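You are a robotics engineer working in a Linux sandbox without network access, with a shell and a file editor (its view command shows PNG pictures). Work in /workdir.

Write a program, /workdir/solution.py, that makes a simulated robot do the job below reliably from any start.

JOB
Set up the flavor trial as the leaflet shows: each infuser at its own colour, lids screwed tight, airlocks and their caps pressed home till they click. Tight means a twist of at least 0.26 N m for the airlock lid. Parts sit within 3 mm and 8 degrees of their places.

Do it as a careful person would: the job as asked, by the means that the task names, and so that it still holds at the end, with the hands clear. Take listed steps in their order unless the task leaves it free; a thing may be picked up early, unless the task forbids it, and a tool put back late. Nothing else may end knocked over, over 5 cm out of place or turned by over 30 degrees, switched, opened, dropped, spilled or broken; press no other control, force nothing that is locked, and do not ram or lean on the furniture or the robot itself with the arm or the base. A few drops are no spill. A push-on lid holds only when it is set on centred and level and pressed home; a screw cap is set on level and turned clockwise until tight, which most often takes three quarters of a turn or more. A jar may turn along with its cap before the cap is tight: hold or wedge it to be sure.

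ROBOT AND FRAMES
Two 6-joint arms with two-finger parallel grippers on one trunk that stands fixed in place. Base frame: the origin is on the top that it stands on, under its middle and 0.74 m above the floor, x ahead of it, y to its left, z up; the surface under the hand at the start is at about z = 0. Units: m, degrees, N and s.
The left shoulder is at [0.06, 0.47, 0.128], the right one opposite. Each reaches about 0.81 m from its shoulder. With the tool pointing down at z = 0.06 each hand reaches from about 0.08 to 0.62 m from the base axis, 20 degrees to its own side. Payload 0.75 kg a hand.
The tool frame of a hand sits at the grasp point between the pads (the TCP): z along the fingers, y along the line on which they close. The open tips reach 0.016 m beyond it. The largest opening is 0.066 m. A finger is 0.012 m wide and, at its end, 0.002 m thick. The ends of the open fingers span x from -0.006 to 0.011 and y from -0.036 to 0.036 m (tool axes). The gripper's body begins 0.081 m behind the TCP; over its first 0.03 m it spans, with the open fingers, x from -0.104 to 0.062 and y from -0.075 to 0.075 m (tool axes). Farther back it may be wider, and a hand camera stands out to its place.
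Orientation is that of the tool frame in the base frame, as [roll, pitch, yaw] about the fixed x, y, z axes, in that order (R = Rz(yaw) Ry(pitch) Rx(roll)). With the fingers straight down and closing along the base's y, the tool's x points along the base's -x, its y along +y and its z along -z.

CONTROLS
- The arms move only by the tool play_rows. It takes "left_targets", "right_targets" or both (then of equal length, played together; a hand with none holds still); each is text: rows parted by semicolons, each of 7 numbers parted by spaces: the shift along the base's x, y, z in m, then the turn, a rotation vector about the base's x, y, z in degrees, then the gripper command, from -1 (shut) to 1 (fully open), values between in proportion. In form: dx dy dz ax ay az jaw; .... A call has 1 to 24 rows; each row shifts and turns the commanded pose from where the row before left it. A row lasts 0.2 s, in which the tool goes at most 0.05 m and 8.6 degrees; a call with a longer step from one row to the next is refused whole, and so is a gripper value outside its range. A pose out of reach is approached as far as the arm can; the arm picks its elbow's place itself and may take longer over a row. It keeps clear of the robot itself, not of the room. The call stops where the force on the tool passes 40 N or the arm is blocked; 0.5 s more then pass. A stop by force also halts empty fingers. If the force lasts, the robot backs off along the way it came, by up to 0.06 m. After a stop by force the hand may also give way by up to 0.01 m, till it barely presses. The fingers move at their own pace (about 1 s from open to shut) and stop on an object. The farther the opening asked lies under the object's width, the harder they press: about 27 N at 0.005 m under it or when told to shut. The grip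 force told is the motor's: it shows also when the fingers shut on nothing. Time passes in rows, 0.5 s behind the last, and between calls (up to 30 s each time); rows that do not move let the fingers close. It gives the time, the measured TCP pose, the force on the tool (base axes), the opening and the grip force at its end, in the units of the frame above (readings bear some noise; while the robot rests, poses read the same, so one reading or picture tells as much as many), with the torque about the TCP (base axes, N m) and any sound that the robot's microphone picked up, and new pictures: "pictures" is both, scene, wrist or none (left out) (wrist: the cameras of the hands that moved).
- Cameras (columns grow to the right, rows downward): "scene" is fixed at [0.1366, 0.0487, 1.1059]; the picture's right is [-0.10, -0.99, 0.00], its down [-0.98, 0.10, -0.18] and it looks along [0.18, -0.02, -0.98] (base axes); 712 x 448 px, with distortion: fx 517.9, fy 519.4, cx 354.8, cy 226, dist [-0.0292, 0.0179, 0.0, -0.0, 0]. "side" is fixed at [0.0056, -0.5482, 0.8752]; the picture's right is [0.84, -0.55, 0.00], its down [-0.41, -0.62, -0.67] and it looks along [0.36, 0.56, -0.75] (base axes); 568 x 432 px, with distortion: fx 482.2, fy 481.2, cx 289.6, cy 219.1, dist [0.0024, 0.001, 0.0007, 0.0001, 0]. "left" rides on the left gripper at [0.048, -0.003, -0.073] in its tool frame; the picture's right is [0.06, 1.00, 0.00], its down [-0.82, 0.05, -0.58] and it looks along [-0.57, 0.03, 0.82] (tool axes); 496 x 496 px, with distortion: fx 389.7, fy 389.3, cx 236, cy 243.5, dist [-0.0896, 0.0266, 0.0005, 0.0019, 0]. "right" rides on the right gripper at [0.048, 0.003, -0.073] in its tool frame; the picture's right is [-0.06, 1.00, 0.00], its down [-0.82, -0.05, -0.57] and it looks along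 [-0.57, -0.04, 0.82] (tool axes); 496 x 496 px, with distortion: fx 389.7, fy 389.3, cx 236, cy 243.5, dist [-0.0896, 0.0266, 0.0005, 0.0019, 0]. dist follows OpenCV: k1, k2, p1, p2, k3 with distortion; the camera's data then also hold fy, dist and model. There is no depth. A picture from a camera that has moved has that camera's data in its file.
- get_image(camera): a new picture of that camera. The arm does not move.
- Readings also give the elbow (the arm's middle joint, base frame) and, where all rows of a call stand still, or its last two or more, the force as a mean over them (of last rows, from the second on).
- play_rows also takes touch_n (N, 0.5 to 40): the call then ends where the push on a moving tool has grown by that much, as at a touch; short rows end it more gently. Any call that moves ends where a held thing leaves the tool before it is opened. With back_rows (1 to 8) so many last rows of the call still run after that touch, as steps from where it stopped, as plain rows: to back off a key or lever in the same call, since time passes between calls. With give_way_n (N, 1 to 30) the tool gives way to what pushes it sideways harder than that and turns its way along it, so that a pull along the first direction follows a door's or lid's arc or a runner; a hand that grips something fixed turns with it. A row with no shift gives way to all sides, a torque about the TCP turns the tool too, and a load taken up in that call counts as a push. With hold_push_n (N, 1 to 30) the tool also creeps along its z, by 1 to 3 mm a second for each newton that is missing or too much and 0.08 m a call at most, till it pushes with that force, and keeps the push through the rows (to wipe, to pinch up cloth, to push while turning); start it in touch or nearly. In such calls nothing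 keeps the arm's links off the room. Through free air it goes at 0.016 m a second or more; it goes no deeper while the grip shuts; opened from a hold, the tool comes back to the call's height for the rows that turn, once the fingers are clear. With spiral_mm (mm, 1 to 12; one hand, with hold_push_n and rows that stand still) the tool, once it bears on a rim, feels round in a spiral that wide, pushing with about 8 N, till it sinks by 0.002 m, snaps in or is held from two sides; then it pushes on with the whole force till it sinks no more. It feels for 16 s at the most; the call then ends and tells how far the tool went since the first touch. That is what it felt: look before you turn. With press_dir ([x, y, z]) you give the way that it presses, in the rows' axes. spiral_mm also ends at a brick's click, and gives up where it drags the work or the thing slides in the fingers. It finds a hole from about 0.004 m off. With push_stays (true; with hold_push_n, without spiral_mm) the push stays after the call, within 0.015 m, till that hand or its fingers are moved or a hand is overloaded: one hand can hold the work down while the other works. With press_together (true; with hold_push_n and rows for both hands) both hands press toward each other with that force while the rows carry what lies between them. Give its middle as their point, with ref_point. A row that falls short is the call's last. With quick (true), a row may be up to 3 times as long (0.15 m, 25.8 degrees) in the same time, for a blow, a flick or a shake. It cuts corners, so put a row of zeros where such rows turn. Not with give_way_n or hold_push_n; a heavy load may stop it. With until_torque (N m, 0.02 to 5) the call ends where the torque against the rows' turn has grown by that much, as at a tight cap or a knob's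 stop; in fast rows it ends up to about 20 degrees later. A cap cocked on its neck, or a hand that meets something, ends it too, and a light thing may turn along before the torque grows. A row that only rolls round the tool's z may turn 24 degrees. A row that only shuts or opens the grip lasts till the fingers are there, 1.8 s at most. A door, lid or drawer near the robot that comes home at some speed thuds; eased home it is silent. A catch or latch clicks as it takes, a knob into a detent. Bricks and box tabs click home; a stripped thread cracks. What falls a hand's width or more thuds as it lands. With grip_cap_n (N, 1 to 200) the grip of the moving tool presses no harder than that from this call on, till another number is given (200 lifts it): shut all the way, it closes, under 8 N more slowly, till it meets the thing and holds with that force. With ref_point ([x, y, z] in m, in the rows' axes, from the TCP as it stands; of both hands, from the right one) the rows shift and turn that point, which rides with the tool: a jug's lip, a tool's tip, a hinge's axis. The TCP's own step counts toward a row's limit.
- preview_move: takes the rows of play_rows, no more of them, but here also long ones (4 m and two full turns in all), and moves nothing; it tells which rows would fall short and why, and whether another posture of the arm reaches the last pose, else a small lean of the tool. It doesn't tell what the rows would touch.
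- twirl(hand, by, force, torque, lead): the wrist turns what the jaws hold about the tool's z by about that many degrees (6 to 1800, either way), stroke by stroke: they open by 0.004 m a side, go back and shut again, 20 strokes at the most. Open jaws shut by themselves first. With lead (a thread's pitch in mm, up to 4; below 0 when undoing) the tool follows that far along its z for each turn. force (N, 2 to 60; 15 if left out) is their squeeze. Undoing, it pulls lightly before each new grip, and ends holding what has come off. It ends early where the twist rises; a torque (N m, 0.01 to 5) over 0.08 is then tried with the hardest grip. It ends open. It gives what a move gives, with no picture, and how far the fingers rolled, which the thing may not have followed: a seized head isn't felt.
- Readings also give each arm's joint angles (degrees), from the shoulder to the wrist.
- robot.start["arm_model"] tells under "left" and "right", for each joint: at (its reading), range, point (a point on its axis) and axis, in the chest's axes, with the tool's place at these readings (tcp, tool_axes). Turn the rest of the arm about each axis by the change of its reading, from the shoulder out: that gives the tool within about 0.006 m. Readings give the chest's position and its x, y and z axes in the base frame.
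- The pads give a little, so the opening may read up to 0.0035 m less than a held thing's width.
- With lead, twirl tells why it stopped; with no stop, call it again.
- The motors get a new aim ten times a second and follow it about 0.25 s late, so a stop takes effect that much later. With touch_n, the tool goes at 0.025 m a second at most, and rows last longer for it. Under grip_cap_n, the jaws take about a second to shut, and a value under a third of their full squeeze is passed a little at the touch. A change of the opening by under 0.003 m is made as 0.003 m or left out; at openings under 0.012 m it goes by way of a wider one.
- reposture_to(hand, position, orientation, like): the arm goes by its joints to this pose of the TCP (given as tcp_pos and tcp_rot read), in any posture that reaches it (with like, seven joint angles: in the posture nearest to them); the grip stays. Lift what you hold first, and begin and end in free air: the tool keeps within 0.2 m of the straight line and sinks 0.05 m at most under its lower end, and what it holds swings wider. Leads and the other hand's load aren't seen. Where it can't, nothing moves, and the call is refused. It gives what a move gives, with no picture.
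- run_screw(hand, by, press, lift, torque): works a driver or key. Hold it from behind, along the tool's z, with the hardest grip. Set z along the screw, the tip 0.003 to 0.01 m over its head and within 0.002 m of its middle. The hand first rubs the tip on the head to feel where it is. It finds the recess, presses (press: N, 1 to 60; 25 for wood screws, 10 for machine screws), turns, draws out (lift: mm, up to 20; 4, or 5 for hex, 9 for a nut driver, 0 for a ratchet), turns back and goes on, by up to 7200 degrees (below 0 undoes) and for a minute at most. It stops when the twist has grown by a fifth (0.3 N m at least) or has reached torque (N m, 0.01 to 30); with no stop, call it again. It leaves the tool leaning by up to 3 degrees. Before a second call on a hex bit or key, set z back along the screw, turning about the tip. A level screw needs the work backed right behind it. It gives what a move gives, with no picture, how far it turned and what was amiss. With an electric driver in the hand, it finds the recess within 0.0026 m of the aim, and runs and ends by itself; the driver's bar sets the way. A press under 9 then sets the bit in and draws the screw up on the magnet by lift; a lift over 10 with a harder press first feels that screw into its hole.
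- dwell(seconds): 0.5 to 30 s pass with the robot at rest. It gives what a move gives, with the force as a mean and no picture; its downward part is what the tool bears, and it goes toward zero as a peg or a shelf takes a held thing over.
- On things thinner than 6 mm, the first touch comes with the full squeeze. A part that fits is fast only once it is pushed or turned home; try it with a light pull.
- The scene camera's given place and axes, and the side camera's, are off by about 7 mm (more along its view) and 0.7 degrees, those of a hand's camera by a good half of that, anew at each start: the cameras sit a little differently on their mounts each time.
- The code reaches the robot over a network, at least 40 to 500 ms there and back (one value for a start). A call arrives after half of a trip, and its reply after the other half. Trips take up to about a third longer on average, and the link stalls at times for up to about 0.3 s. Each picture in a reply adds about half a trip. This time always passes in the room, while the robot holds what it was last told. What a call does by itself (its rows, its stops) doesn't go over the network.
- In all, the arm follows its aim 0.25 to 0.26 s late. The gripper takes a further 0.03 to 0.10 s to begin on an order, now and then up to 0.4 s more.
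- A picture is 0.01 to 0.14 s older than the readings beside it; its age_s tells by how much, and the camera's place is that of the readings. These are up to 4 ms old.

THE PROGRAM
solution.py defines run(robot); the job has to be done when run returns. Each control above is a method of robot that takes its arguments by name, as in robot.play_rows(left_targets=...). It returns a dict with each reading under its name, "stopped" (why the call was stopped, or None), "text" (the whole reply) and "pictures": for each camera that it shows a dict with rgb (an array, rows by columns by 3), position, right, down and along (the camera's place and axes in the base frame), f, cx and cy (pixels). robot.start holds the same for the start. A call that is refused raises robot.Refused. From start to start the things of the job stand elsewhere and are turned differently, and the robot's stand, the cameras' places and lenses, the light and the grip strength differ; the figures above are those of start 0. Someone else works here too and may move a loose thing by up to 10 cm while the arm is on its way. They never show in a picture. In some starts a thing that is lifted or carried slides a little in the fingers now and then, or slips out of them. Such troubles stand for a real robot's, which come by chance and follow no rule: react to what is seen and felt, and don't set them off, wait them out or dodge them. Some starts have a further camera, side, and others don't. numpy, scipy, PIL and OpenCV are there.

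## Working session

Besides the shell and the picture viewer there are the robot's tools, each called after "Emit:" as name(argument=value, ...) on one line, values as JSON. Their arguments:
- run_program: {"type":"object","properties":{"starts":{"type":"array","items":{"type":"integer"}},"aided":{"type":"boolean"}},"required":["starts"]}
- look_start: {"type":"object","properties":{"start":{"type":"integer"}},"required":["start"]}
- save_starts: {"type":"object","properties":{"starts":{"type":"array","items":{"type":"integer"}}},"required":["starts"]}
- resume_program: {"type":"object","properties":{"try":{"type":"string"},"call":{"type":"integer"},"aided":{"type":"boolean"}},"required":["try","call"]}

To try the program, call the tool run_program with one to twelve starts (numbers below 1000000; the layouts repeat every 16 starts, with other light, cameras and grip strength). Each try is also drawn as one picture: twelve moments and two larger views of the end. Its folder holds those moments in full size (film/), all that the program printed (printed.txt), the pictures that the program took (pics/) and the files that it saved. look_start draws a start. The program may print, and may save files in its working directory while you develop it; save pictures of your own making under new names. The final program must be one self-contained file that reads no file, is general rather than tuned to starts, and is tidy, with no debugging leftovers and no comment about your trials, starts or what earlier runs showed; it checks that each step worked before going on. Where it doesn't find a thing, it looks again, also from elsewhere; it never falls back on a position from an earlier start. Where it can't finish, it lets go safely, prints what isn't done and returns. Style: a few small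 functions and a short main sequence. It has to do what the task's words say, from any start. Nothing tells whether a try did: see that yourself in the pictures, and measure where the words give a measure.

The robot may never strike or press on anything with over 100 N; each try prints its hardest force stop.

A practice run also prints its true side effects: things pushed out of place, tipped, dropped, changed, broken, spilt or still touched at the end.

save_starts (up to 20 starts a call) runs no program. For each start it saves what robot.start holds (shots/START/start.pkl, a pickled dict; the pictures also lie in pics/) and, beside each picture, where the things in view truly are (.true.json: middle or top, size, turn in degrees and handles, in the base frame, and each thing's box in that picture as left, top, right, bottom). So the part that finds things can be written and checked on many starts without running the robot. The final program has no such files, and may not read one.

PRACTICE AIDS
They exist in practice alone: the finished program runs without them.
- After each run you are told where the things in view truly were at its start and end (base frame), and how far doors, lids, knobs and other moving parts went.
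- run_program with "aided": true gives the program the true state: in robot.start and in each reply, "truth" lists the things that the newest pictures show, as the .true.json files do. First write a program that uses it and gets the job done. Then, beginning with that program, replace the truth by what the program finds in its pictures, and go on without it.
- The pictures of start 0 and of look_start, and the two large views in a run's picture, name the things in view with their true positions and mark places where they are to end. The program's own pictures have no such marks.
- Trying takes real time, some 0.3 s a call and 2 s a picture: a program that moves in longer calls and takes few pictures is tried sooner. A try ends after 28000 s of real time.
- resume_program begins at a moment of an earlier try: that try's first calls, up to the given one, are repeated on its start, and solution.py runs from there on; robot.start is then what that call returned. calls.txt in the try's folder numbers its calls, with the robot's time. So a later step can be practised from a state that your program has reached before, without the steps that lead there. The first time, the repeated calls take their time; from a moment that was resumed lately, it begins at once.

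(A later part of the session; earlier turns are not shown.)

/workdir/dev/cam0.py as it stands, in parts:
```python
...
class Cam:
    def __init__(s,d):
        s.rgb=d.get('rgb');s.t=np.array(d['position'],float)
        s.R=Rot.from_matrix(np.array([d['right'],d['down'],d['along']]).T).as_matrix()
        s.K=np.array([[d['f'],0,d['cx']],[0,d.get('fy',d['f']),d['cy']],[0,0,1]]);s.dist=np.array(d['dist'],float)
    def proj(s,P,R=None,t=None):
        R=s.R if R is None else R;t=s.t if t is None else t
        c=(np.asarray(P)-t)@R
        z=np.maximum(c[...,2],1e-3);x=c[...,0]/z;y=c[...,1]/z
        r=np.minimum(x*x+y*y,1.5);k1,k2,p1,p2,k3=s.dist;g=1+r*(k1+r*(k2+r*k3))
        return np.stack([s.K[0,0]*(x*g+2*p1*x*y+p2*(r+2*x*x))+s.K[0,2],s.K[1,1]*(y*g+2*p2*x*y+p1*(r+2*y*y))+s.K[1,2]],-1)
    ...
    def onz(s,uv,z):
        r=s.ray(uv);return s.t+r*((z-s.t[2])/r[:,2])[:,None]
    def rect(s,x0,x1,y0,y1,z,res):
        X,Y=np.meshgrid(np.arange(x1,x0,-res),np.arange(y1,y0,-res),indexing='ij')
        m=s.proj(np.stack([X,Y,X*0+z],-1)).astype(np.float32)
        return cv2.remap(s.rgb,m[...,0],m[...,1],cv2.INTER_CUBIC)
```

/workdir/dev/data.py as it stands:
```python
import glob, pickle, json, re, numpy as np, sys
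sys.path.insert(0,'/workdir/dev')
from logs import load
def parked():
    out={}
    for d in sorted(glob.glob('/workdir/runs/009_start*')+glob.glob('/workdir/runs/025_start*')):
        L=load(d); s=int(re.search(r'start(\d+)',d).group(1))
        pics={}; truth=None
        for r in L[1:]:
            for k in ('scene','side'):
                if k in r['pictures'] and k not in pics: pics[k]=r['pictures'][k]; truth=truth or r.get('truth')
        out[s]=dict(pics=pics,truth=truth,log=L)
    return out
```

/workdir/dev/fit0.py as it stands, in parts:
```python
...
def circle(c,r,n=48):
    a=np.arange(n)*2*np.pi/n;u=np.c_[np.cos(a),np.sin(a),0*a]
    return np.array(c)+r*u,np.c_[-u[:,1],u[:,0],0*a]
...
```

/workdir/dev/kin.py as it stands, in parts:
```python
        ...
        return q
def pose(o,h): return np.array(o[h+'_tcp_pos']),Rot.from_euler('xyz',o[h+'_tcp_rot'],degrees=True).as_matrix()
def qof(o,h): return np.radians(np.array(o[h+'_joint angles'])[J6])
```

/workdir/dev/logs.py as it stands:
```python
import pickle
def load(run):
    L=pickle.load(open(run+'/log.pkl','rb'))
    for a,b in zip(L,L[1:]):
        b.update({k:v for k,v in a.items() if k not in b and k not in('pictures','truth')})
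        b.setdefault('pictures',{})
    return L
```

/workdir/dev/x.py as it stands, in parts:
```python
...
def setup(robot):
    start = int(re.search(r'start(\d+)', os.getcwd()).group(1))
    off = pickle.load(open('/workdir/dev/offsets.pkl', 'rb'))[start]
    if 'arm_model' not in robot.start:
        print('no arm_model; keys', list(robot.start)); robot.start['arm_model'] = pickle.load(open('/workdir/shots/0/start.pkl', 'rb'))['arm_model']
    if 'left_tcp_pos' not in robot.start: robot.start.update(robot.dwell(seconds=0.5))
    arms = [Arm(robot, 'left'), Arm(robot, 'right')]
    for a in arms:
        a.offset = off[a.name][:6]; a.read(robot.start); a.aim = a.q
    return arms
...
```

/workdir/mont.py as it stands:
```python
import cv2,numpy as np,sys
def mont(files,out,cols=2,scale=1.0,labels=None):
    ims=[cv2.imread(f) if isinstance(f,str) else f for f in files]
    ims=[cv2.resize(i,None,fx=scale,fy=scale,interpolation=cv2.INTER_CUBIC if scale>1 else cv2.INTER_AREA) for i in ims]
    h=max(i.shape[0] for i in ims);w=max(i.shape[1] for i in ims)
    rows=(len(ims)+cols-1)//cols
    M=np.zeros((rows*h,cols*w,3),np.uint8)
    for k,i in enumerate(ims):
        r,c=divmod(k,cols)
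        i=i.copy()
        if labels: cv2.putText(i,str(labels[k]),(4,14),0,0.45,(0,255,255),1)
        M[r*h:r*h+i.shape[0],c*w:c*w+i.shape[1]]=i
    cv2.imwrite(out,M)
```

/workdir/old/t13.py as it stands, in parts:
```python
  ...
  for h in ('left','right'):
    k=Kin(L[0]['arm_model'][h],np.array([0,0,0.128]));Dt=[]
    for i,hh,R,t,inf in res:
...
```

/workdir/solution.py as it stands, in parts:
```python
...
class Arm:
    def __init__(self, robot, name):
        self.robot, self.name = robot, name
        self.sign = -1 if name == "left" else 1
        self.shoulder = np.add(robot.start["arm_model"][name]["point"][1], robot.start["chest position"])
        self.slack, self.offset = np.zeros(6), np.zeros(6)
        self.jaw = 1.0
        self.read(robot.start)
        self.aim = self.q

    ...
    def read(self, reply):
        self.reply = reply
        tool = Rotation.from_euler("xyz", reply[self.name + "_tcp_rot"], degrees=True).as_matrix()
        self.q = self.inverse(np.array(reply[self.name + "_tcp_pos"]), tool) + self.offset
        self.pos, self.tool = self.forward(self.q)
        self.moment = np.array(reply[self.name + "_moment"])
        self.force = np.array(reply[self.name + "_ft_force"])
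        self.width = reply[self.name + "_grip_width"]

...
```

View /workdir/v/a.png

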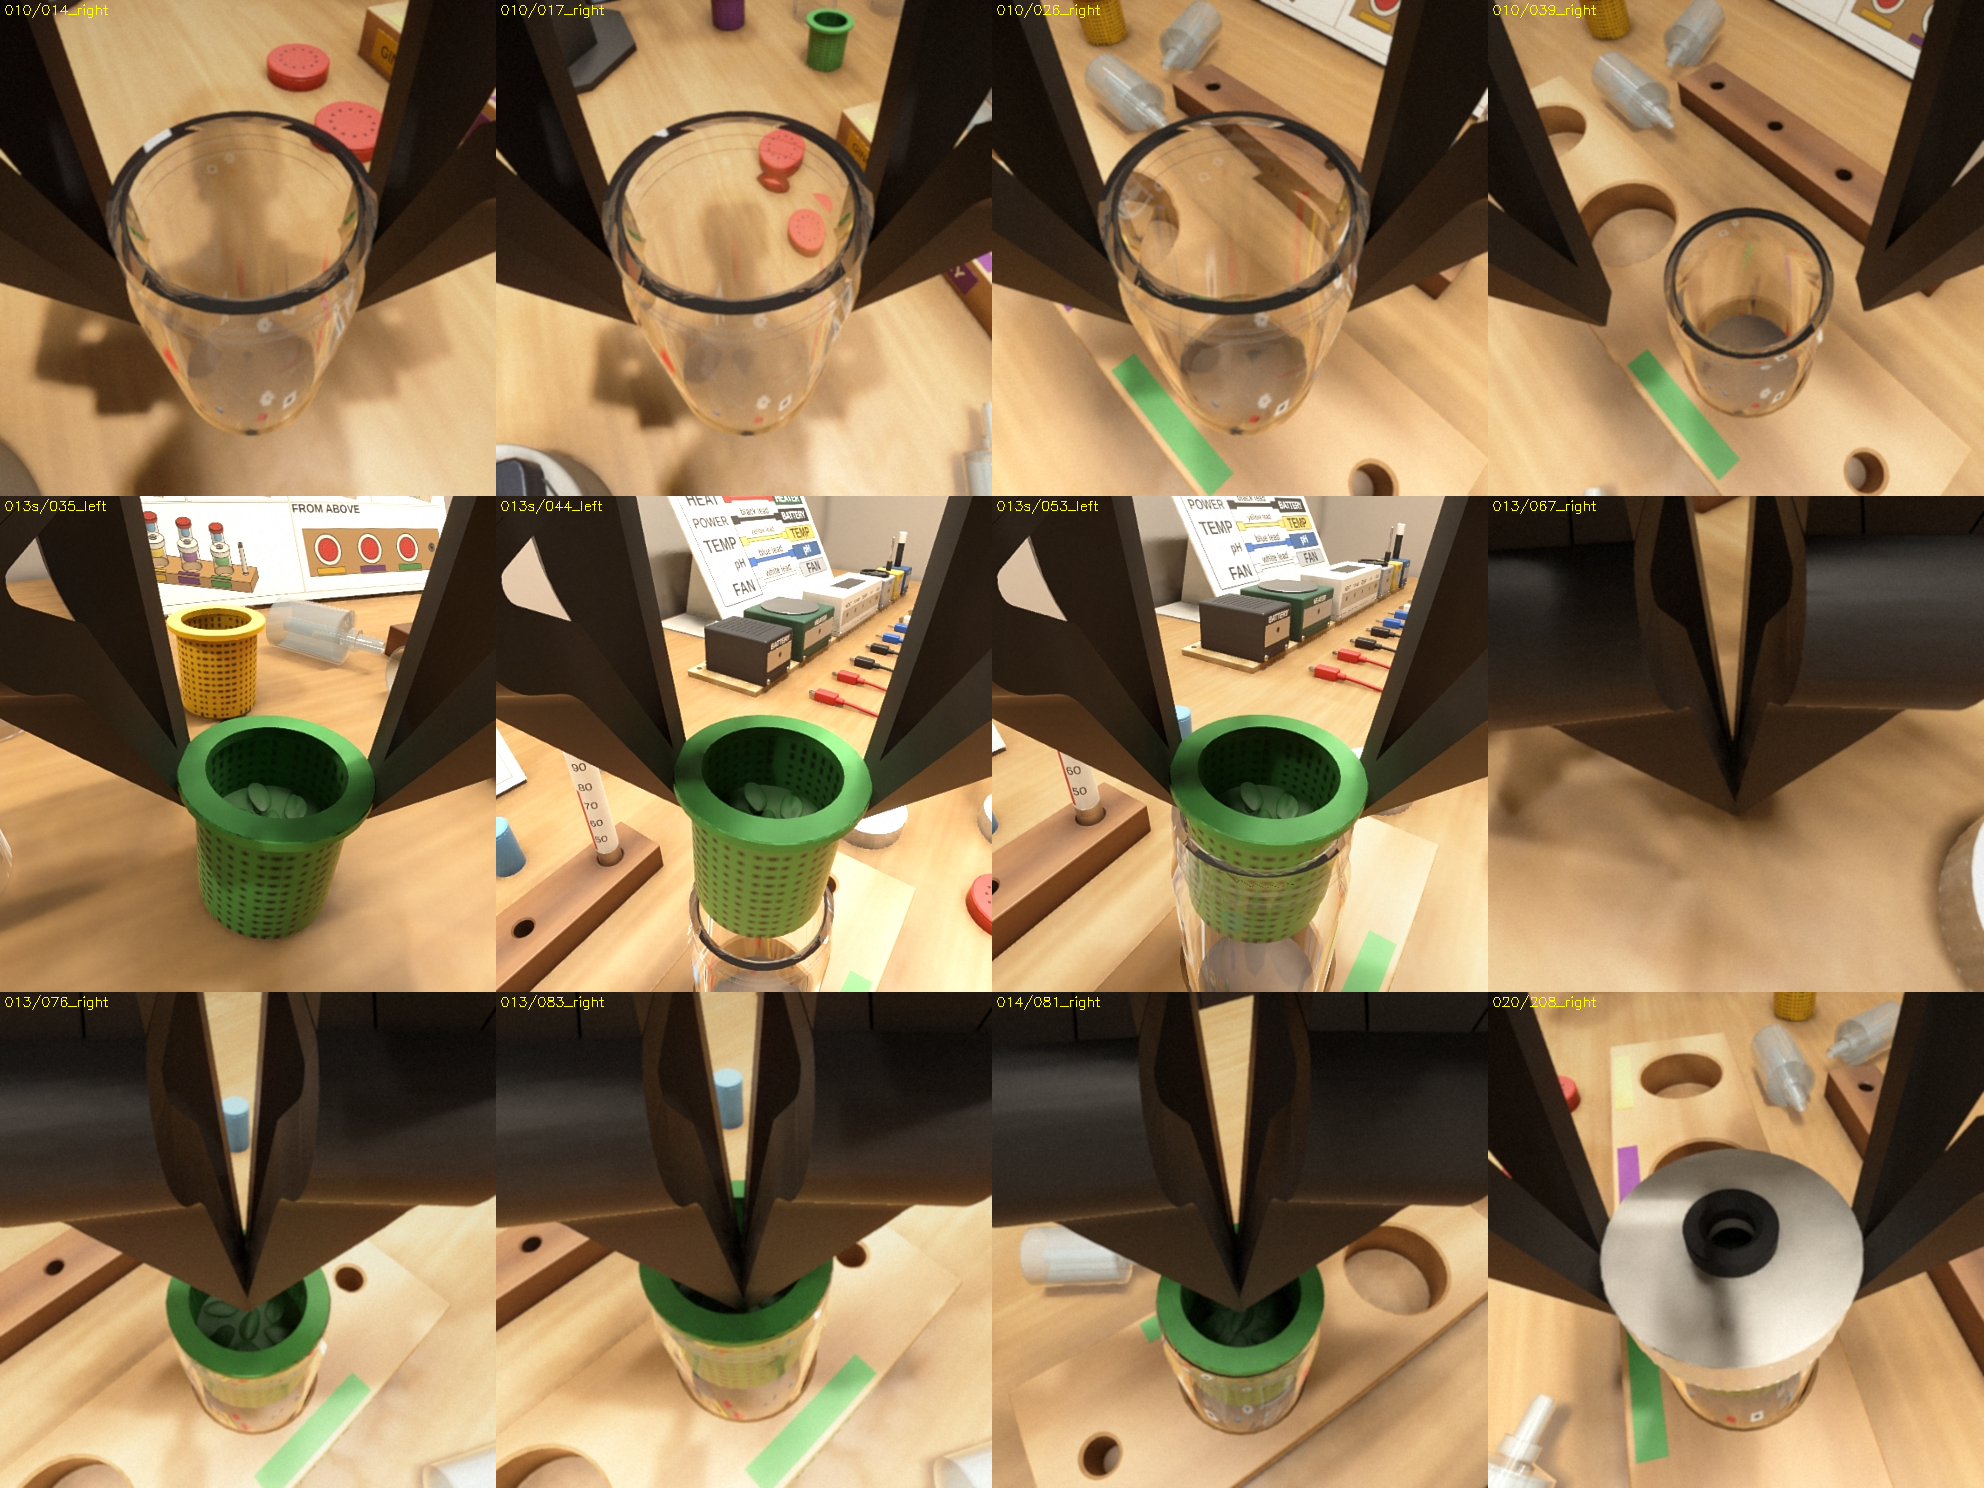

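View /workdir/v/b.png

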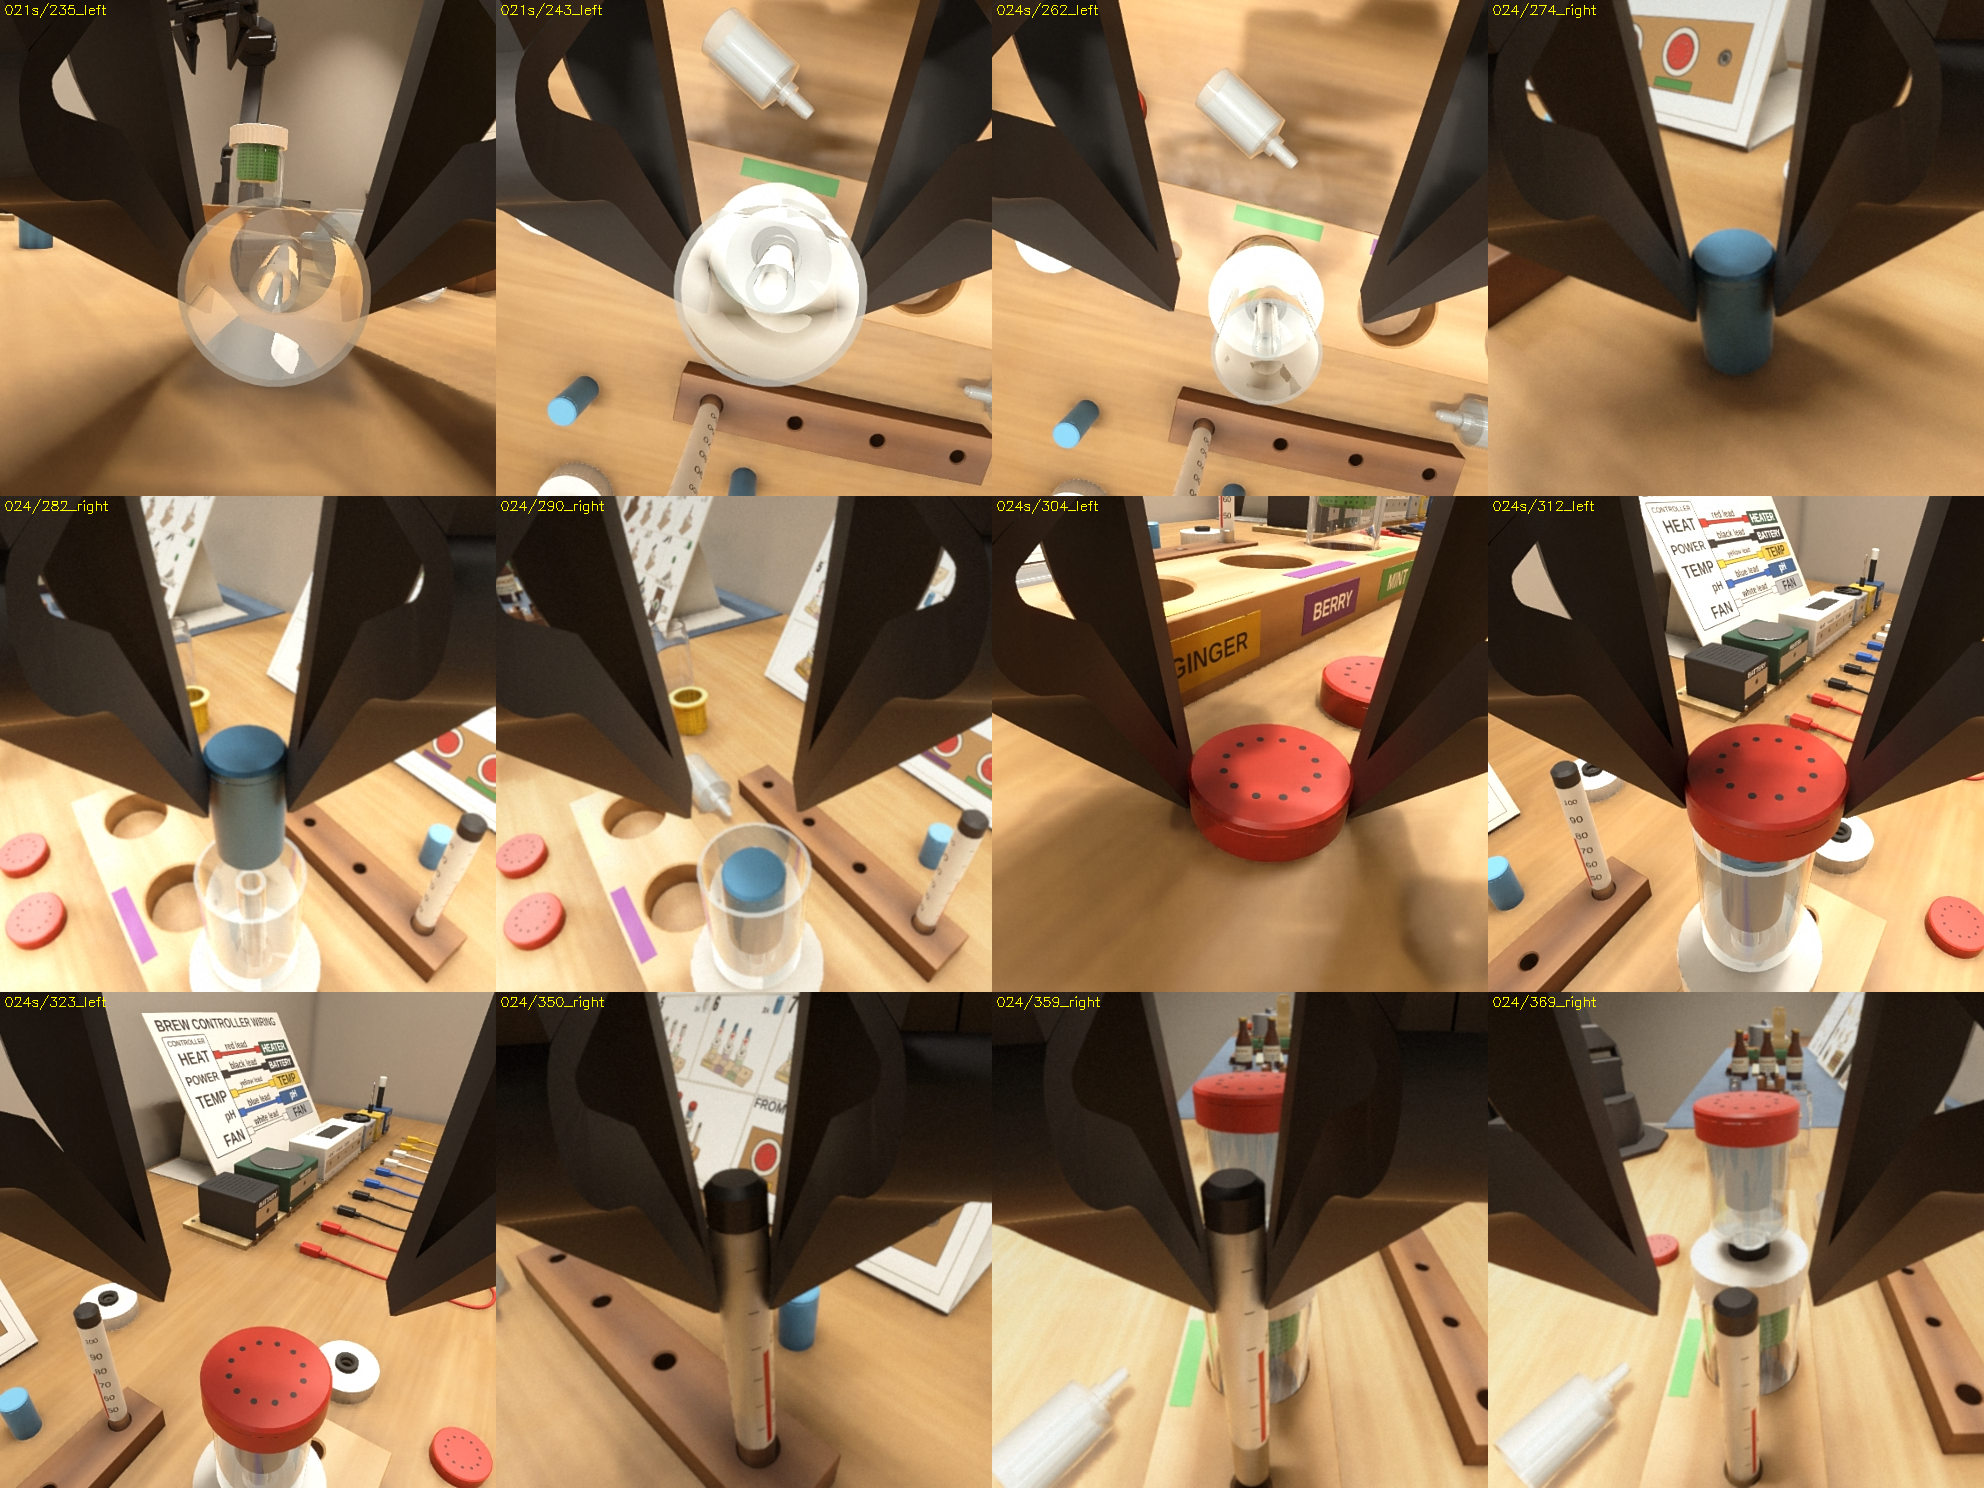

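```bash
cd /workdir
python3 - <<'EOF'
import sys; sys.path.insert(0,'dev')
from data import *
import cv2
from cam0 import Cam
np.set_printoptions(suppress=True,precision=2,linewidth=200)
D=parked()
S={}
for s in sorted(D):
  for cam in ('scene','side'):
    c=Cam(D[s]['pics'][cam])
    im=c.rect(-0.05,0.70,-0.5,0.55,0.0,0.002)
    bg=cv2.medianBlur(im,81)
    f=lambda a:(lambda l:np.array([l[0]-l[1],l[1]-l[2],l.mean()]))(np.log(np.asarray(a,float)+8))
    def at(p):
        uv=c.proj(np.array(p)); h,w=c.rgb.shape[:2]
        if not(2<uv[0]<w-2 and 2<uv[1]<h-2): return None
        g=c.onz(uv,0)[0]; i,j=int((0.70-g[0])/0.002),int((0.55-g[1])/0.002)
        if not(0<=i<bg.shape[0] and 0<=j<bg.shape[1]): return None
        return f(cv2.getRectSubPix(c.rgb,(1,1),tuple(uv))[0,0])-f(bg[i,j])
    for t in D[s]['truth']:
        n=t['name'];x,y,z=t['centre'];k=n.split()[-1]
        ring=lambda r,z:[[x+r*np.cos(a),y+r*np.sin(a),z] for a in np.arange(8)*np.pi/4]
        if k=='lid':P=ring(.018,.017)
        elif k=='cap':P=ring(.006,.012)
        elif k=='bell':P=ring(.002,.035)
        elif k=='body':P=ring(.005,.018)
        elif k=='infuser':P=ring(.020,.047);k=n.split()[0]
        else:continue
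        v=[a for a in map(at,P) if a is not None]
        if v:S.setdefault((k,cam),[]).append(np.median(v,0))
    S.setdefault(('wood',cam),[]).append(f(np.median(im[100:300,100:400].reshape(-1,3),0)))
for k in sorted(S):
    a=np.array(S[k]);print(k,len(a),' | '.join(str(np.percentile(a[:,i],[0,10,50,90,100])) for i in range(3)))
EOF
```

```text
('bell', 'scene') 48 [-0.63 -0.55 -0.28 -0.03  0.01] | [-0.55 -0.49 -0.25 -0.04  0.03] | [-0.17 -0.09  0.16  0.24  0.32]
('bell', 'side') 48 [-0.65 -0.59 -0.46 -0.01  0.06] | [-0.61 -0.53 -0.43 -0.02  0.12] | [-0.58 -0.39  0.08  0.27  0.37]
('berry', 'scene') 16 [-0.   0.   0.1  0.2  0.3] | [-0.83 -0.78 -0.57 -0.31 -0.28] | [-0.72 -0.5  -0.19 -0.04 -0.  ]
('berry', 'side') 16 [-0.06  0.    0.09  0.4   0.46] | [-0.83 -0.79 -0.65 -0.08 -0.01] | [-1.05 -0.78 -0.18  0.03  0.05]
('body', 'scene') 32 [-0.27 -0.25 -0.22 -0.14 -0.09] | [-0.38 -0.35 -0.29 -0.2  -0.15] | [-0.1  -0.03  0.13  0.23  0.31]
('body', 'side') 32 [-0.27 -0.25 -0.22 -0.16  0.02] | [-0.38 -0.37 -0.33 -0.24  0.  ] | [-0.19 -0.02  0.12  0.23  0.37]
('cap', 'scene') 16 [0.11 0.22 0.29 0.47 0.54] | [-0.22 -0.21 -0.19 -0.17 -0.12] | [-0.18 -0.15 -0.06  0.02  0.04]
('cap', 'side') 16 [0.02 0.14 0.57 0.69 0.7 ] | [-0.22 -0.21 -0.18 -0.01  0.08] | [-1.4  -0.33 -0.25 -0.12 -0.03]
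('ginger', 'scene') 16 [-0.11 -0.06 -0.01  0.03  0.08] | [0.05 0.07 0.35 0.57 0.73] | [-0.56 -0.35 -0.09  0.05  0.25]
('ginger', 'side') 16 [-0.09 -0.04 -0.    0.09  0.15] | [-0.01  0.14  0.39  1.03  1.11] | [-0.86 -0.69 -0.08  0.1   0.17]
('lid', 'scene') 32 [-0.21 -0.2  -0.17 -0.12 -0.11] | [-0.34 -0.28 -0.24 -0.18 -0.18] | [0.02 0.08 0.26 0.4  0.5 ]
('lid', 'side') 32 [-0.26 -0.25 -0.21 -0.14  0.01] | [-0.45 -0.38 -0.33 -0.24  0.  ] | [-0.24 -0.01  0.35  0.53  0.57]
('mint', 'scene') 16 [-0.65 -0.59 -0.52 -0.28 -0.19] | [0.05 0.06 0.11 0.29 0.39] | [-0.86 -0.63 -0.14 -0.01  0.03]
('mint', 'side') 16 [-0.79 -0.66 -0.58 -0.05  0.03] | [-0.01  0.03  0.13  0.41  0.52] | [-1.1  -0.85 -0.19 -0.    0.02]
('wood', 'scene') 16 [0.18 0.19 0.21 0.24 0.26] | [0.25 0.27 0.32 0.36 0.38] | [4.86 4.93 5.07 5.19 5.21]
('wood', 'side') 16 [0.05 0.2  0.25 0.27 0.29] | [0.04 0.33 0.38 0.42 0.45] | [3.99 4.79 4.99 5.13 5.25]
```

```bash
cd /workdir; mkdir -p old/src0; cp src/10_arm.py old/src0/; rm src/10_arm.py
cat > src/00_head.py <<'EOF'
"""Sets up the flavor trial in the leaflet's order: jars, infusers, lids, airlock bodies, bells, caps, thermometer.

Poses are 4 x 4 matrices, lengths metres, angles radians. A part's own frame has its origin in the middle of its foot
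and z up its axis.
"""
from dataclasses import dataclass

import cv2
import numpy as np
from numpy.linalg import inv
from scipy.optimize import least_squares
from scipy.spatial.transform import Rotation

MM, DEG = 0.001, np.pi / 180
UP = np.array([0.0, 0.0, 1.0])


# ---------------------------------------------------------------- geometry

def norm(v):
    return np.linalg.norm(v, axis=-1)


def unit(v):
    return v / np.maximum(norm(v), 1e-12)[..., None]


def shift(x=0.0, y=0.0, z=0.0):
    return np.array([[1, 0, 0, x], [0, 1, 0, y], [0, 0, 1, z], [0, 0, 0, 1.0]])


def pitch(a):
    c, s = np.cos(a), np.sin(a)
    return np.array([[c, 0, s, 0], [0, 1, 0, 0], [-s, 0, c, 0], [0, 0, 0, 1]])


def spin(a):
    c, s = np.cos(a), np.sin(a)
    return np.array([[c, -s, 0, 0], [s, c, 0, 0], [0, 0, 1, 0], [0, 0, 0, 1]])


def motion(twist, pivot=np.zeros(3)):
    """The pose (or poses) that a shift and a rotation vector about the pivot lead to."""
    pose = np.zeros(twist.shape[:-1] + (4, 4))
    pose[..., :3, :3] = turn = Rotation.from_rotvec(twist[..., 3:]).as_matrix()
    pose[..., :3, 3] = twist[..., :3] + pivot - turn @ pivot
    pose[..., 3, 3] = 1
    return pose


def twist_of(pose):
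    return np.r_[pose[:3, 3], Rotation.from_matrix(pose[:3, :3]).as_rotvec()]


def apply(pose, points):
    return np.asarray(points) @ pose[..., :3, :3].swapaxes(-1, -2) + (pose[..., None, :3, 3] if pose.ndim > 2 else pose[:3, 3])


def bearing(v):
    return np.arctan2(v[..., 1], v[..., 0])


def spread(*values):
    """Six uncertainties given in mm and degrees."""
    return np.array(values) * np.repeat([MM, DEG], 3)


EOF
cat > src/20_sight.py <<'EOF'
# ---------------------------------------------------------------- shapes and their edges

def ring(radius, z, x=0.0, y=0.0):
    a = np.linspace(0, 2 * np.pi, int(16 + 1000 * radius), endpoint=False)
    c, s = np.cos(a), np.sin(a)
    return np.c_[x + radius * c, y + radius * s, z + 0 * a, -s, c, 0 * a]


def stroke(a, b, step=0.004):
    a, b = np.array(a), np.array(b)
    n = int(norm(b - a) / step) + 1
    return np.c_[a + (b - a) * (np.arange(n)[:, None] + 0.5) / n, np.tile(unit(b - a), (n, 1))]


def rectangle(x0, x1, y0, y1, z, step=0.006):
    corners = [(x0, y0, z), (x1, y0, z), (x1, y1, z), (x0, y1, z)]
    return np.vstack([stroke(corners[k - 1], corners[k], step) for k in range(4)])


def turned_edges(walls, rings, eye, glass=False):
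    """Points and directions of the edges that a stack of cylinders (radius, from, to) shows to an eye."""
    edges = [ring(*r) for r in rings]
    for radius, z0, z1 in walls:
        graze = np.arccos(min(radius / norm(eye[:2]), 1))
        for a in bearing(eye) + np.array([-graze, graze]) if graze else ():
            x, y = radius * np.cos(a), radius * np.sin(a)
            edges.append(stroke((x, y, z0), (x, y, z1)))
    edges = np.vstack(edges)
    rays = edges[:, None, :3] + unit(eye - edges[:, None, :3]) * np.geomspace(0.001, 0.08, 16)[:, None]
    hidden = np.zeros(len(edges), bool)
    for radius, z0, z1 in () if glass else walls:
        hidden |= ((norm(rays[..., :2]) < radius - 0.0003) & (rays[..., 2] > z0) & (rays[..., 2] < z1)).any(1)
    return edges[~hidden]


HOLDER_SIZE, RACK_SIZE = np.array([0.330, 0.084, 0.034]), np.array([0.225, 0.040, 0.022])
POCKETS = [(-0.1184 + 0.0953 * k, 0.0042) for k in range(3)]
WELL = (0.1393, 0.0042)


def holder_edges(eye=None):
    (x, y), z = HOLDER_SIZE[:2] / 2, HOLDER_SIZE[2]
    edges = [rectangle(-x, x, -y, y, z, 0.01), ring(0.0073, z - 0.0016, *WELL)]
    for u, v in POCKETS:
        edges += [ring(0.027, z - 0.0016, u, v), rectangle(u - 0.0301, u + 0.0301, -0.0416, -0.0278, z)]
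    return np.vstack(edges)


# ---------------------------------------------------------------- pictures

class View:
    """A picture together with the pose of its camera."""

    def __init__(self, picture, pose=None):
        self.rgb, self.picture = picture["rgb"], picture
        axes = Rotation.from_matrix(np.array([picture[k] for k in ("right", "down", "along")]).T).as_rotvec()
        self.pose = motion(np.r_[picture["position"], axes]) if pose is None else pose
        self.open = np.pad(np.ones(np.subtract(self.rgb.shape[:2], 8), np.uint8), 4)
        self.tone = cv2.GaussianBlur(np.log(self.rgb.astype(np.float32) + 40), (0, 0), 1.0)
        gx, gy = (cv2.Sobel(self.tone, -1, k, 1 - k) / 8 for k in (1, 0))
        xx, xy, yy = (gx * gx).sum(2), (gx * gy).sum(2), (gy * gy).sum(2)
        self.faint = max(2.5 * np.sqrt(np.median(xx + yy)), 0.01)
        level = self.faint**2 + 0.5 * (xx + yy + cv2.dilate(xx + yy, np.ones((3, 3))))
        self.grain = np.dstack([(xx - yy) / level, 2 * xy / level]).astype(np.float32)

    def project(self, points, pose=np.eye(4)):
        p, (k1, k2, p1, p2, k3) = self.picture, self.picture["dist"]
        c = apply((inv(self.pose) @ pose).astype(np.float32), np.asarray(points, np.float32))
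        x, y = (c[..., k] / np.maximum(c[..., 2], 1e-3) for k in (0, 1))
        r = np.minimum(x * x + y * y, 1.5)
        gain = 1 + r * (k1 + r * (k2 + r * k3))
        return np.stack([p["f"] * (x * gain + 2 * p1 * x * y + p2 * (r + 2 * x * x)) + p["cx"],
                         p["fy"] * (y * gain + 2 * p2 * x * y + p1 * (r + 2 * y * y)) + p["cy"]], -1)

    def hide(self, points, pose, margin=9):
        hull = cv2.convexHull(self.project(points, pose).clip(-3000, 3000).astype(np.int32))
        cv2.fillConvexPoly(self.open, hull, 0)
        cv2.polylines(self.open, [hull], True, 0, margin)

    def lay(self, edges, pose):
        """Where edges fall in the picture, their normals there, and which of them are in open sight."""
        uv = self.project(edges[:, :3], pose)
        along = unit(self.project(edges[:, :3] + MM * edges[:, 3:], pose) - uv)
        return uv, along[:, ::-1] * [1, -1], sample(self.open, uv[None])[0] > 0

    def nearest_edge(self, uv, normal, reach):
        """How far along each normal the next edge in the picture lies, and how clear it is (0 to 1)."""
        steps = np.arange(-reach - 1, reach + 1.1, 0.5)
        profile = sample(self.tone, uv[:, None] + normal[:, None] * steps[:, None])
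        slope, steps = norm(profile[:, 2:] - profile[:, :-2]), steps[2:-2]
        before, here, after = slope[:, :-2], slope[:, 1:-1], slope[:, 2:]
        clear = here**2 / (here**2 + self.faint**2) * (here >= np.maximum(before, after))
        at = np.arange(len(uv)), (clear * np.exp(-(steps / reach)**2)).argmax(1)
        fine = 0.25 * (after - before)[at] / np.maximum((2 * here - before - after)[at], 1e-6)
        return steps[at[1]] + fine.clip(-0.5, 0.5), clear[at]

    def agreement(self, uv, normal, blur):
        """How well the picture's edges run along those at uv."""
        grain = cv2.GaussianBlur(self.grain, (0, 0), blur) * (self.open * np.float32(max(1, blur / 1.2)))[..., None]
        double = np.c_[normal[:, 0]**2 - normal[:, 1]**2, 2 * normal[:, 0] * normal[:, 1]].astype(np.float32)
        return np.einsum("knc,nc->kn", sample(grain, uv), double)


def sample(image, uv):
    return cv2.remap(image, uv.astype(np.float32), None, cv2.INTER_LINEAR)


@dataclass
class Fit:
    pose: np.ndarray
    match: float
    seen: float
    information: np.ndarray


def fit(view, edges_for, pose, sigma, pivot=np.zeros(3)):
    """Moves a shape, within about sigma of its pose, till its edges lie on those of the picture."""
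    def placed(x):
        return pose @ motion(x * sigma, pivot)

    def edges_at(x):
        return edges_for((inv(placed(x)) @ view.pose)[:3, 3])

    rng, x = np.random.default_rng(0), np.zeros(6)
    cloud = rng.uniform(-2.5, 2.5, (4000, 6))
    edges = edges_at(x)
    pixels = np.array([np.median(norm(view.project(edges[:, :3], placed(e)) - view.project(edges[:, :3], pose))) for e in np.eye(6)])
    first = np.clip(np.sort(pixels)[-2] / 8, 1.5, 5)
    for blur in np.geomspace(first, 1.0, 5):
        edges = edges_at(x)
        normal = view.lay(edges, placed(x))[1]
        score = view.agreement(view.project(edges[:, :3], placed(cloud)), normal, blur).mean(1) - 0.004 * (cloud**2).sum(1)
        best = cloud[np.argsort(-score)[:30]]
        x = best[0]
        cloud = np.vstack([best, np.repeat(best, 30, 0) + rng.normal(size=(900, 6)) * np.minimum(blur / (pixels + 1e-6), 0.6)])
    for reach in (5, 4, 3, 2, 2):
        edges = edges_at(x)
        uv, normal, seen = view.lay(edges, placed(x))
        off, clear = view.nearest_edge(uv, normal, reach)
        slopes = ((view.project(edges[:, :3], placed(x + 0.05 * np.eye(6))) - uv) * normal).sum(2).T / 0.05
        step = np.zeros(6)
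        for _ in range(4):
            weight = 0.5 * seen * clear / (1 + (3 * (off - slopes @ step) / reach)**2)
            information = slopes.T @ (slopes * weight[:, None])
            step = np.linalg.solve(information + np.eye(6), slopes.T @ (weight * off) - x)
        x = x + step
    uv, normal, seen = view.lay(edges, placed(x))
    match = view.agreement(uv[None], normal, 0.6).sum() / max(seen.sum(), 12)
    return Fit(placed(x), match, seen.mean(), information / np.outer(sigma, sigma))


EOF
cat > src/10_arm.py <<'EOF'
# ---------------------------------------------------------------- arms

ELBOW, FOREARM, HAND = np.array([0.0595, 0.0, 0.3]), 0.3, 0.2
LOWEST, HIGHEST = DEG * np.array([[-172, -100, 5, -172, -102, -172], [172, 68, 170, 172, 122, 172]])
FRICTION_BAND = DEG * np.array([0.3, 0.55, 0.5, 0.14, 0.1, 0.2])
WIDEST = 0.066


class Arm:
    """One arm. Its joint readings are off by constant angles (offset), and so is the seat of its camera (mount)."""

    def __init__(self, robot, name):
        self.robot, self.name = robot, name
        self.sign = -1 if name == "left" else 1
        self.shoulder = np.add(robot.start["arm_model"][name]["point"][1], robot.start["chest position"])
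        self.offset, self.slack, self.opening = np.zeros(6), np.zeros(6), WIDEST
        self.read(robot.start)
        self.aim = self.q
        self.mount = inv(self.pose) @ View(robot.start["pictures"][name]).pose

    def links(self, q):
        """The poses of elbow and tool."""
        s = self.sign
        elbow = shift(*self.shoulder) @ spin(s * q[0]) @ pitch(q[1]) @ shift(*ELBOW) @ pitch(q[2])
        return elbow, elbow @ shift(z=FOREARM) @ spin(s * q[3]) @ pitch(q[4]) @ spin(s * q[5]) @ shift(z=HAND)

    def forward(self, q):
        return self.links(q)[1]

    def span(self, pose):
        return norm(pose[:3, 3] - HAND * pose[:3, 2] - self.shoulder)

    def inverse(self, pose):
        s, upper, kink = self.sign, norm(ELBOW), np.arctan2(ELBOW[0], ELBOW[2])
        wrist, span = pose[:3, 3] - HAND * pose[:3, 2] - self.shoulder, np.clip(self.span(pose), 0.05, 0.6057)
        lift = np.arctan2(norm(wrist[:2]), wrist[2]) - kink - np.arccos((upper**2 + span**2 - FOREARM**2) / (2 * upper * span))
        bend = np.pi + kink - np.arccos((upper**2 + FOREARM**2 - span**2) / (2 * upper * FOREARM))
        m = (spin(bearing(wrist)) @ pitch(lift + bend)).T @ pose
        return np.array([s * bearing(wrist), lift, bend, s * bearing(m[:, 2]), np.arccos(np.clip(m[2, 2], -1, 1)),
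                         s * np.arctan2(m[2, 1], -m[2, 0])])

    def read(self, reply):
        self.reply = reply
        turn = Rotation.from_euler("xyz", reply[self.name + "_tcp_rot"], degrees=True).as_rotvec()
        self.q = self.inverse(motion(np.r_[reply[self.name + "_tcp_pos"], turn])) + self.offset
        self.pose = self.forward(self.q)
        self.width = reply[self.name + "_grip_width"]


EOF
cat > dev/t1.py <<'EOF'
import sys,time; sys.path.insert(0,'/workdir/dev'); sys.path.insert(0,'/workdir')
import glob
for f in sorted(glob.glob('/workdir/src/*.py')): exec(compile(open(f).read(),f,'exec'))
from data import *
from mont import mont
np.set_printoptions(suppress=True,precision=2,linewidth=200)
class R: pass
def draw(view,edges,pose,im=None,col=(0,255,255),S=1):
    if im is None: im=cv2.resize(view.rgb[...,::-1].copy(),None,fx=S,fy=S,interpolation=cv2.INTER_CUBIC)
    uv,n,seen=view.lay(edges,pose)
    for p,s in zip(uv,seen):
        if abs(p).max()<5000: cv2.circle(im,(int((p[0]+.5)*S),int((p[1]+.5)*S)),1,col if s else (128,128,128),-1)
    return im
def eye(view,pose): return (inv(pose)@view.pose)[:3,3]
def tpose(t): return shift(*t['centre'][:2],t['foot_top_z'][0])@spin(t['yaw']*DEG)
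EOF
cat > dev/t2.py <<'EOF'
exec(open('/workdir/dev/t1.py').read())
import pickle
off=pickle.load(open('dev/offsets.pkl','rb'))
ims=[]
for s in (16,17,19,23):
    L=load(f'runs/009_start{s}'); r=R(); r.start=L[0]
    print(s,{k:np.r_[v[:6]/DEG,v[6:]*1000] for k,v in off[s].items()})
    for name in('left','right'):
        a=Arm(r,name); a.offset=off[s][name][:6]; M=a.mount@motion(off[s][name][6:])
        rep=[x for x in L[1:] if name in x['pictures']][2]; a.read(rep); v=View(rep['pictures'][name],a.pose@M)
        im=draw(v,holder_edges(),tpose(L[0]['truth'][0]))
        w=0.033
        for sg in(-1,1):
            E=np.vstack([stroke((0.006,sg*w,0.018),(0.03,sg*w,-0.04),.002),stroke((-0.006,sg*w,0.018),(-0.03,sg*w,-0.04),.002),stroke((-0.006,sg*w,0.018),(0.006,sg*w,0.018),.002)])
            draw(v,E,a.pose,im,(0,255,0))
        ims.append(im[::-1,::-1].copy())
mont(ims,'v/a.png',cols=4)
EOF
python3 dev/t2.py; sed -n 1,60p old/t13.py
```

```text
16 {'left': array([-1.02, -0.16,  0.06,  1.14,  0.94,  0.3 ,  3.41,  5.25, -4.5 , -1.5 ,  5.83, -0.9 ]), 'right': array([ 1.05, -0.36,  0.02, -2.32, -1.3 , -1.75,  1.56, -2.71,  0.3 , -0.8 , 12.75, -0.15])}
17 {'left': array([ 1.57,  0.73, -0.22, -4.95,  0.02, -0.46,  2.43, -1.57, -5.45, -1.56,  6.83,  0.37]), 'right': array([ 0.97,  0.21,  0.78, -4.04, -0.91,  0.51, -2.78, -1.21, -6.12,  4.48,  5.72,  0.27])}
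19 {'left': array([ 0.03, -0.  ,  0.05,  0.39, -0.09,  0.84, -4.65,  0.01,  9.09, -4.  , -2.63, -0.28]), 'right': array([ 0.17, -0.24,  0.27, -1.38,  0.33, -2.96, -7.43, -0.18,  4.96,  1.9 ,  1.93, -1.14])}
23 {'left': array([-0.17, -0.27,  0.05,  0.77, -0.36, -2.34, -0.81, -1.13, -0.27, -2.53,  7.51,  0.82]), 'right': array([-0.  ,  0.62, -0.13, -2.47,  1.53,  2.04, -3.01, -4.22, -9.13, -4.94,  6.36,  1.21])}
import sys,glob;sys.path.insert(0,'dev')
from fit0 import *;from kin import *;from logs import load
import pickle
from scipy.optimize import least_squares
OUT={};np.set_printoptions(suppress=True,precision=2,linewidth=200)
for run in sorted(glob.glob('runs/009*')):
  L=load(run);res=pickle.load(open(run+'/poses.pkl','rb'))
  for h in ('left','right'):
    k=Kin(L[0]['arm_model'][h],np.array([0,0,0.128]));Dt=[]
    for i,hh,R,t,inf in res:
        l=L[i]
        if hh!=h or inf['n']<90 or inf['n']<0.6*inf['nv']:continue
        c=Cam(l['pictures'][h]);p,Rt=pose(l,h);q=k.ik(p,Rt,qof(l,h))
        _,_,J,Pj=k.fk(q,True)
        pts=[(2,(Pj[1]+Pj[2])/2,0.8),(3,(Pj[2]+Pj[4])/2,0.7),(6,(Pj[4]+p)/2,0.9)]
        tau=np.array([sum(np.cross(x-Pj[j],[0,0,-9.81*m])@J[3:,j] for n,x,m in pts if j<n) for j in range(6)])-[0,5,3.6,0,0,0]
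        Dt.append((i,q,Rt.T@(c.t-p),Rt.T@c.R,R,t,np.linalg.cholesky(np.linalg.inv(inf['A']*0.3+np.diag([.0004**2]*3+[.001**2]*3))).T,tau))
    def f(x):
        o=[]
        for i,q,ct,cR,R,t,W,tau in Dt:
            p,Rt=k.fk(q+x[:6]+x[12:18]*tau)
            tt=p+Rt@(ct+x[6:9]);RR=Rt@Rot.from_rotvec(x[9:12]).as_matrix()@cR
            o.append(W@np.r_[t-tt,Rot.from_matrix(R@RR.T).as_rotvec()])
        return np.r_[np.concatenate(o),x[:6]/0.05,x[6:9]/0.004,x[9:12]/0.007,x[12:18]/0.00003]
    r=least_squares(f,np.zeros(18),loss='soft_l1',f_scale=2,x_scale=0.001)
    OUT.setdefault(int(run[-2:]),{})[h]=r.x[:12].copy();print(run[-2:],h[0],len(Dt),np.degrees(r.x[:6]),(r.x[6:9]*1000).round(1))
pickle.dump(OUT,open('dev/offsets.pkl','wb'))
```

View /workdir/v/a.png

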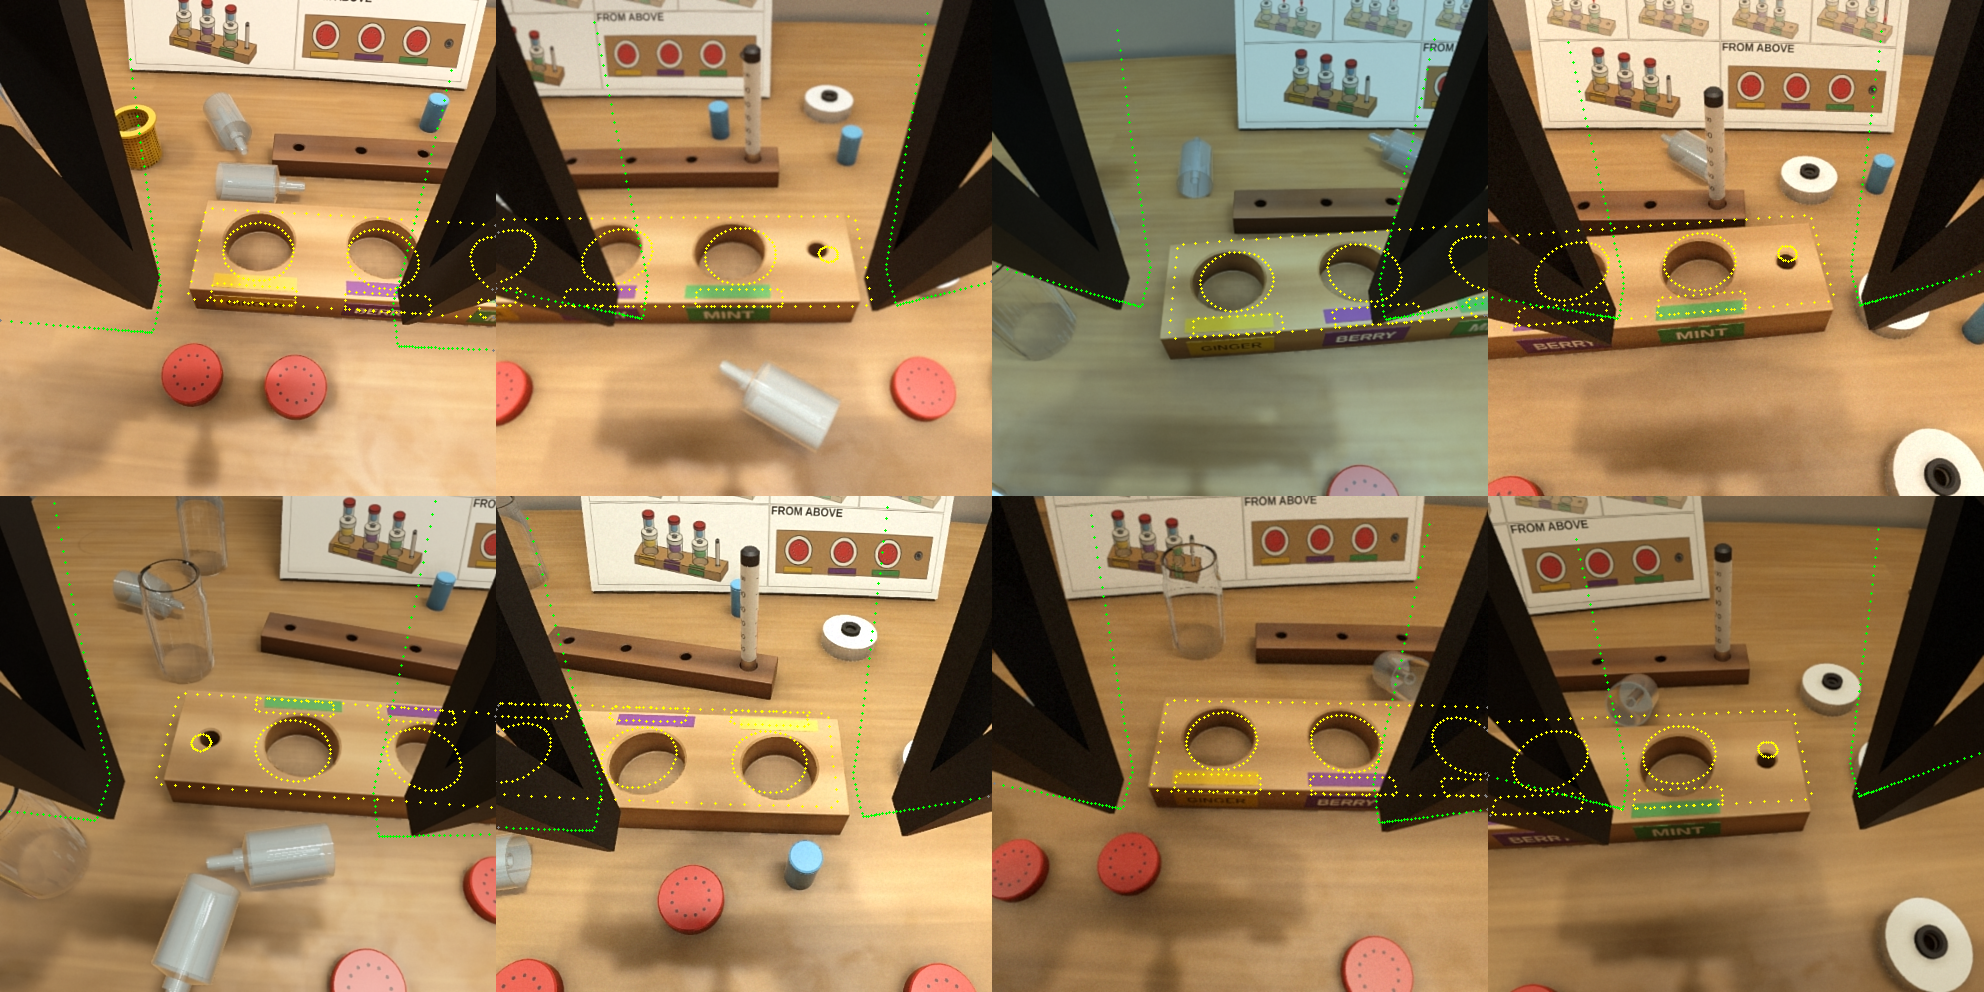

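```bash
cd /workdir; cat >> dev/t1.py <<'EOF'
import pickle
OFF=pickle.load(open('/workdir/dev/offsets.pkl','rb'))
def true_arm(L,s,name):
    r=R(); r.start=L[0]; 
    if 'arm_model' not in L[0] or name not in L[0]['pictures']: r.start=load(f'/workdir/runs/009_start{s}')[0]
    a=Arm(r,name); x=OFF[s][name]; a.offset=x[:6]; a.mount=motion(x[6:],a.mount[:3,3])@a.mount; return a
EOF
cat > dev/t2.py <<'EOF'
exec(open('/workdir/dev/t1.py').read())
ims=[]
for s in (16,17,19,23):
    L=load(f'runs/009_start{s}')
    for name in('left','right'):
        a=true_arm(L,s,name)
        rep=[x for x in L[1:] if name in x['pictures']][2]; a.read(rep); v=View(rep['pictures'][name],a.pose@a.mount)
        im=draw(v,holder_edges(),tpose(L[0]['truth'][0]))
        w=0.033
        for sg in(-1,1):
            E=np.vstack([stroke((0.006,sg*w,0.018),(0.03,sg*w,-0.04),.002),stroke((-0.006,sg*w,0.018),(-0.03,sg*w,-0.04),.002),stroke((-0.006,sg*w,0.018),(0.006,sg*w,0.018),.002)])
            draw(v,E,a.pose,im,(0,255,0))
        ims.append(im[::-1,::-1].copy())
mont(ims,'v/a.png',cols=4)
EOF
python3 dev/t2.py
```

```text
(no output)
```

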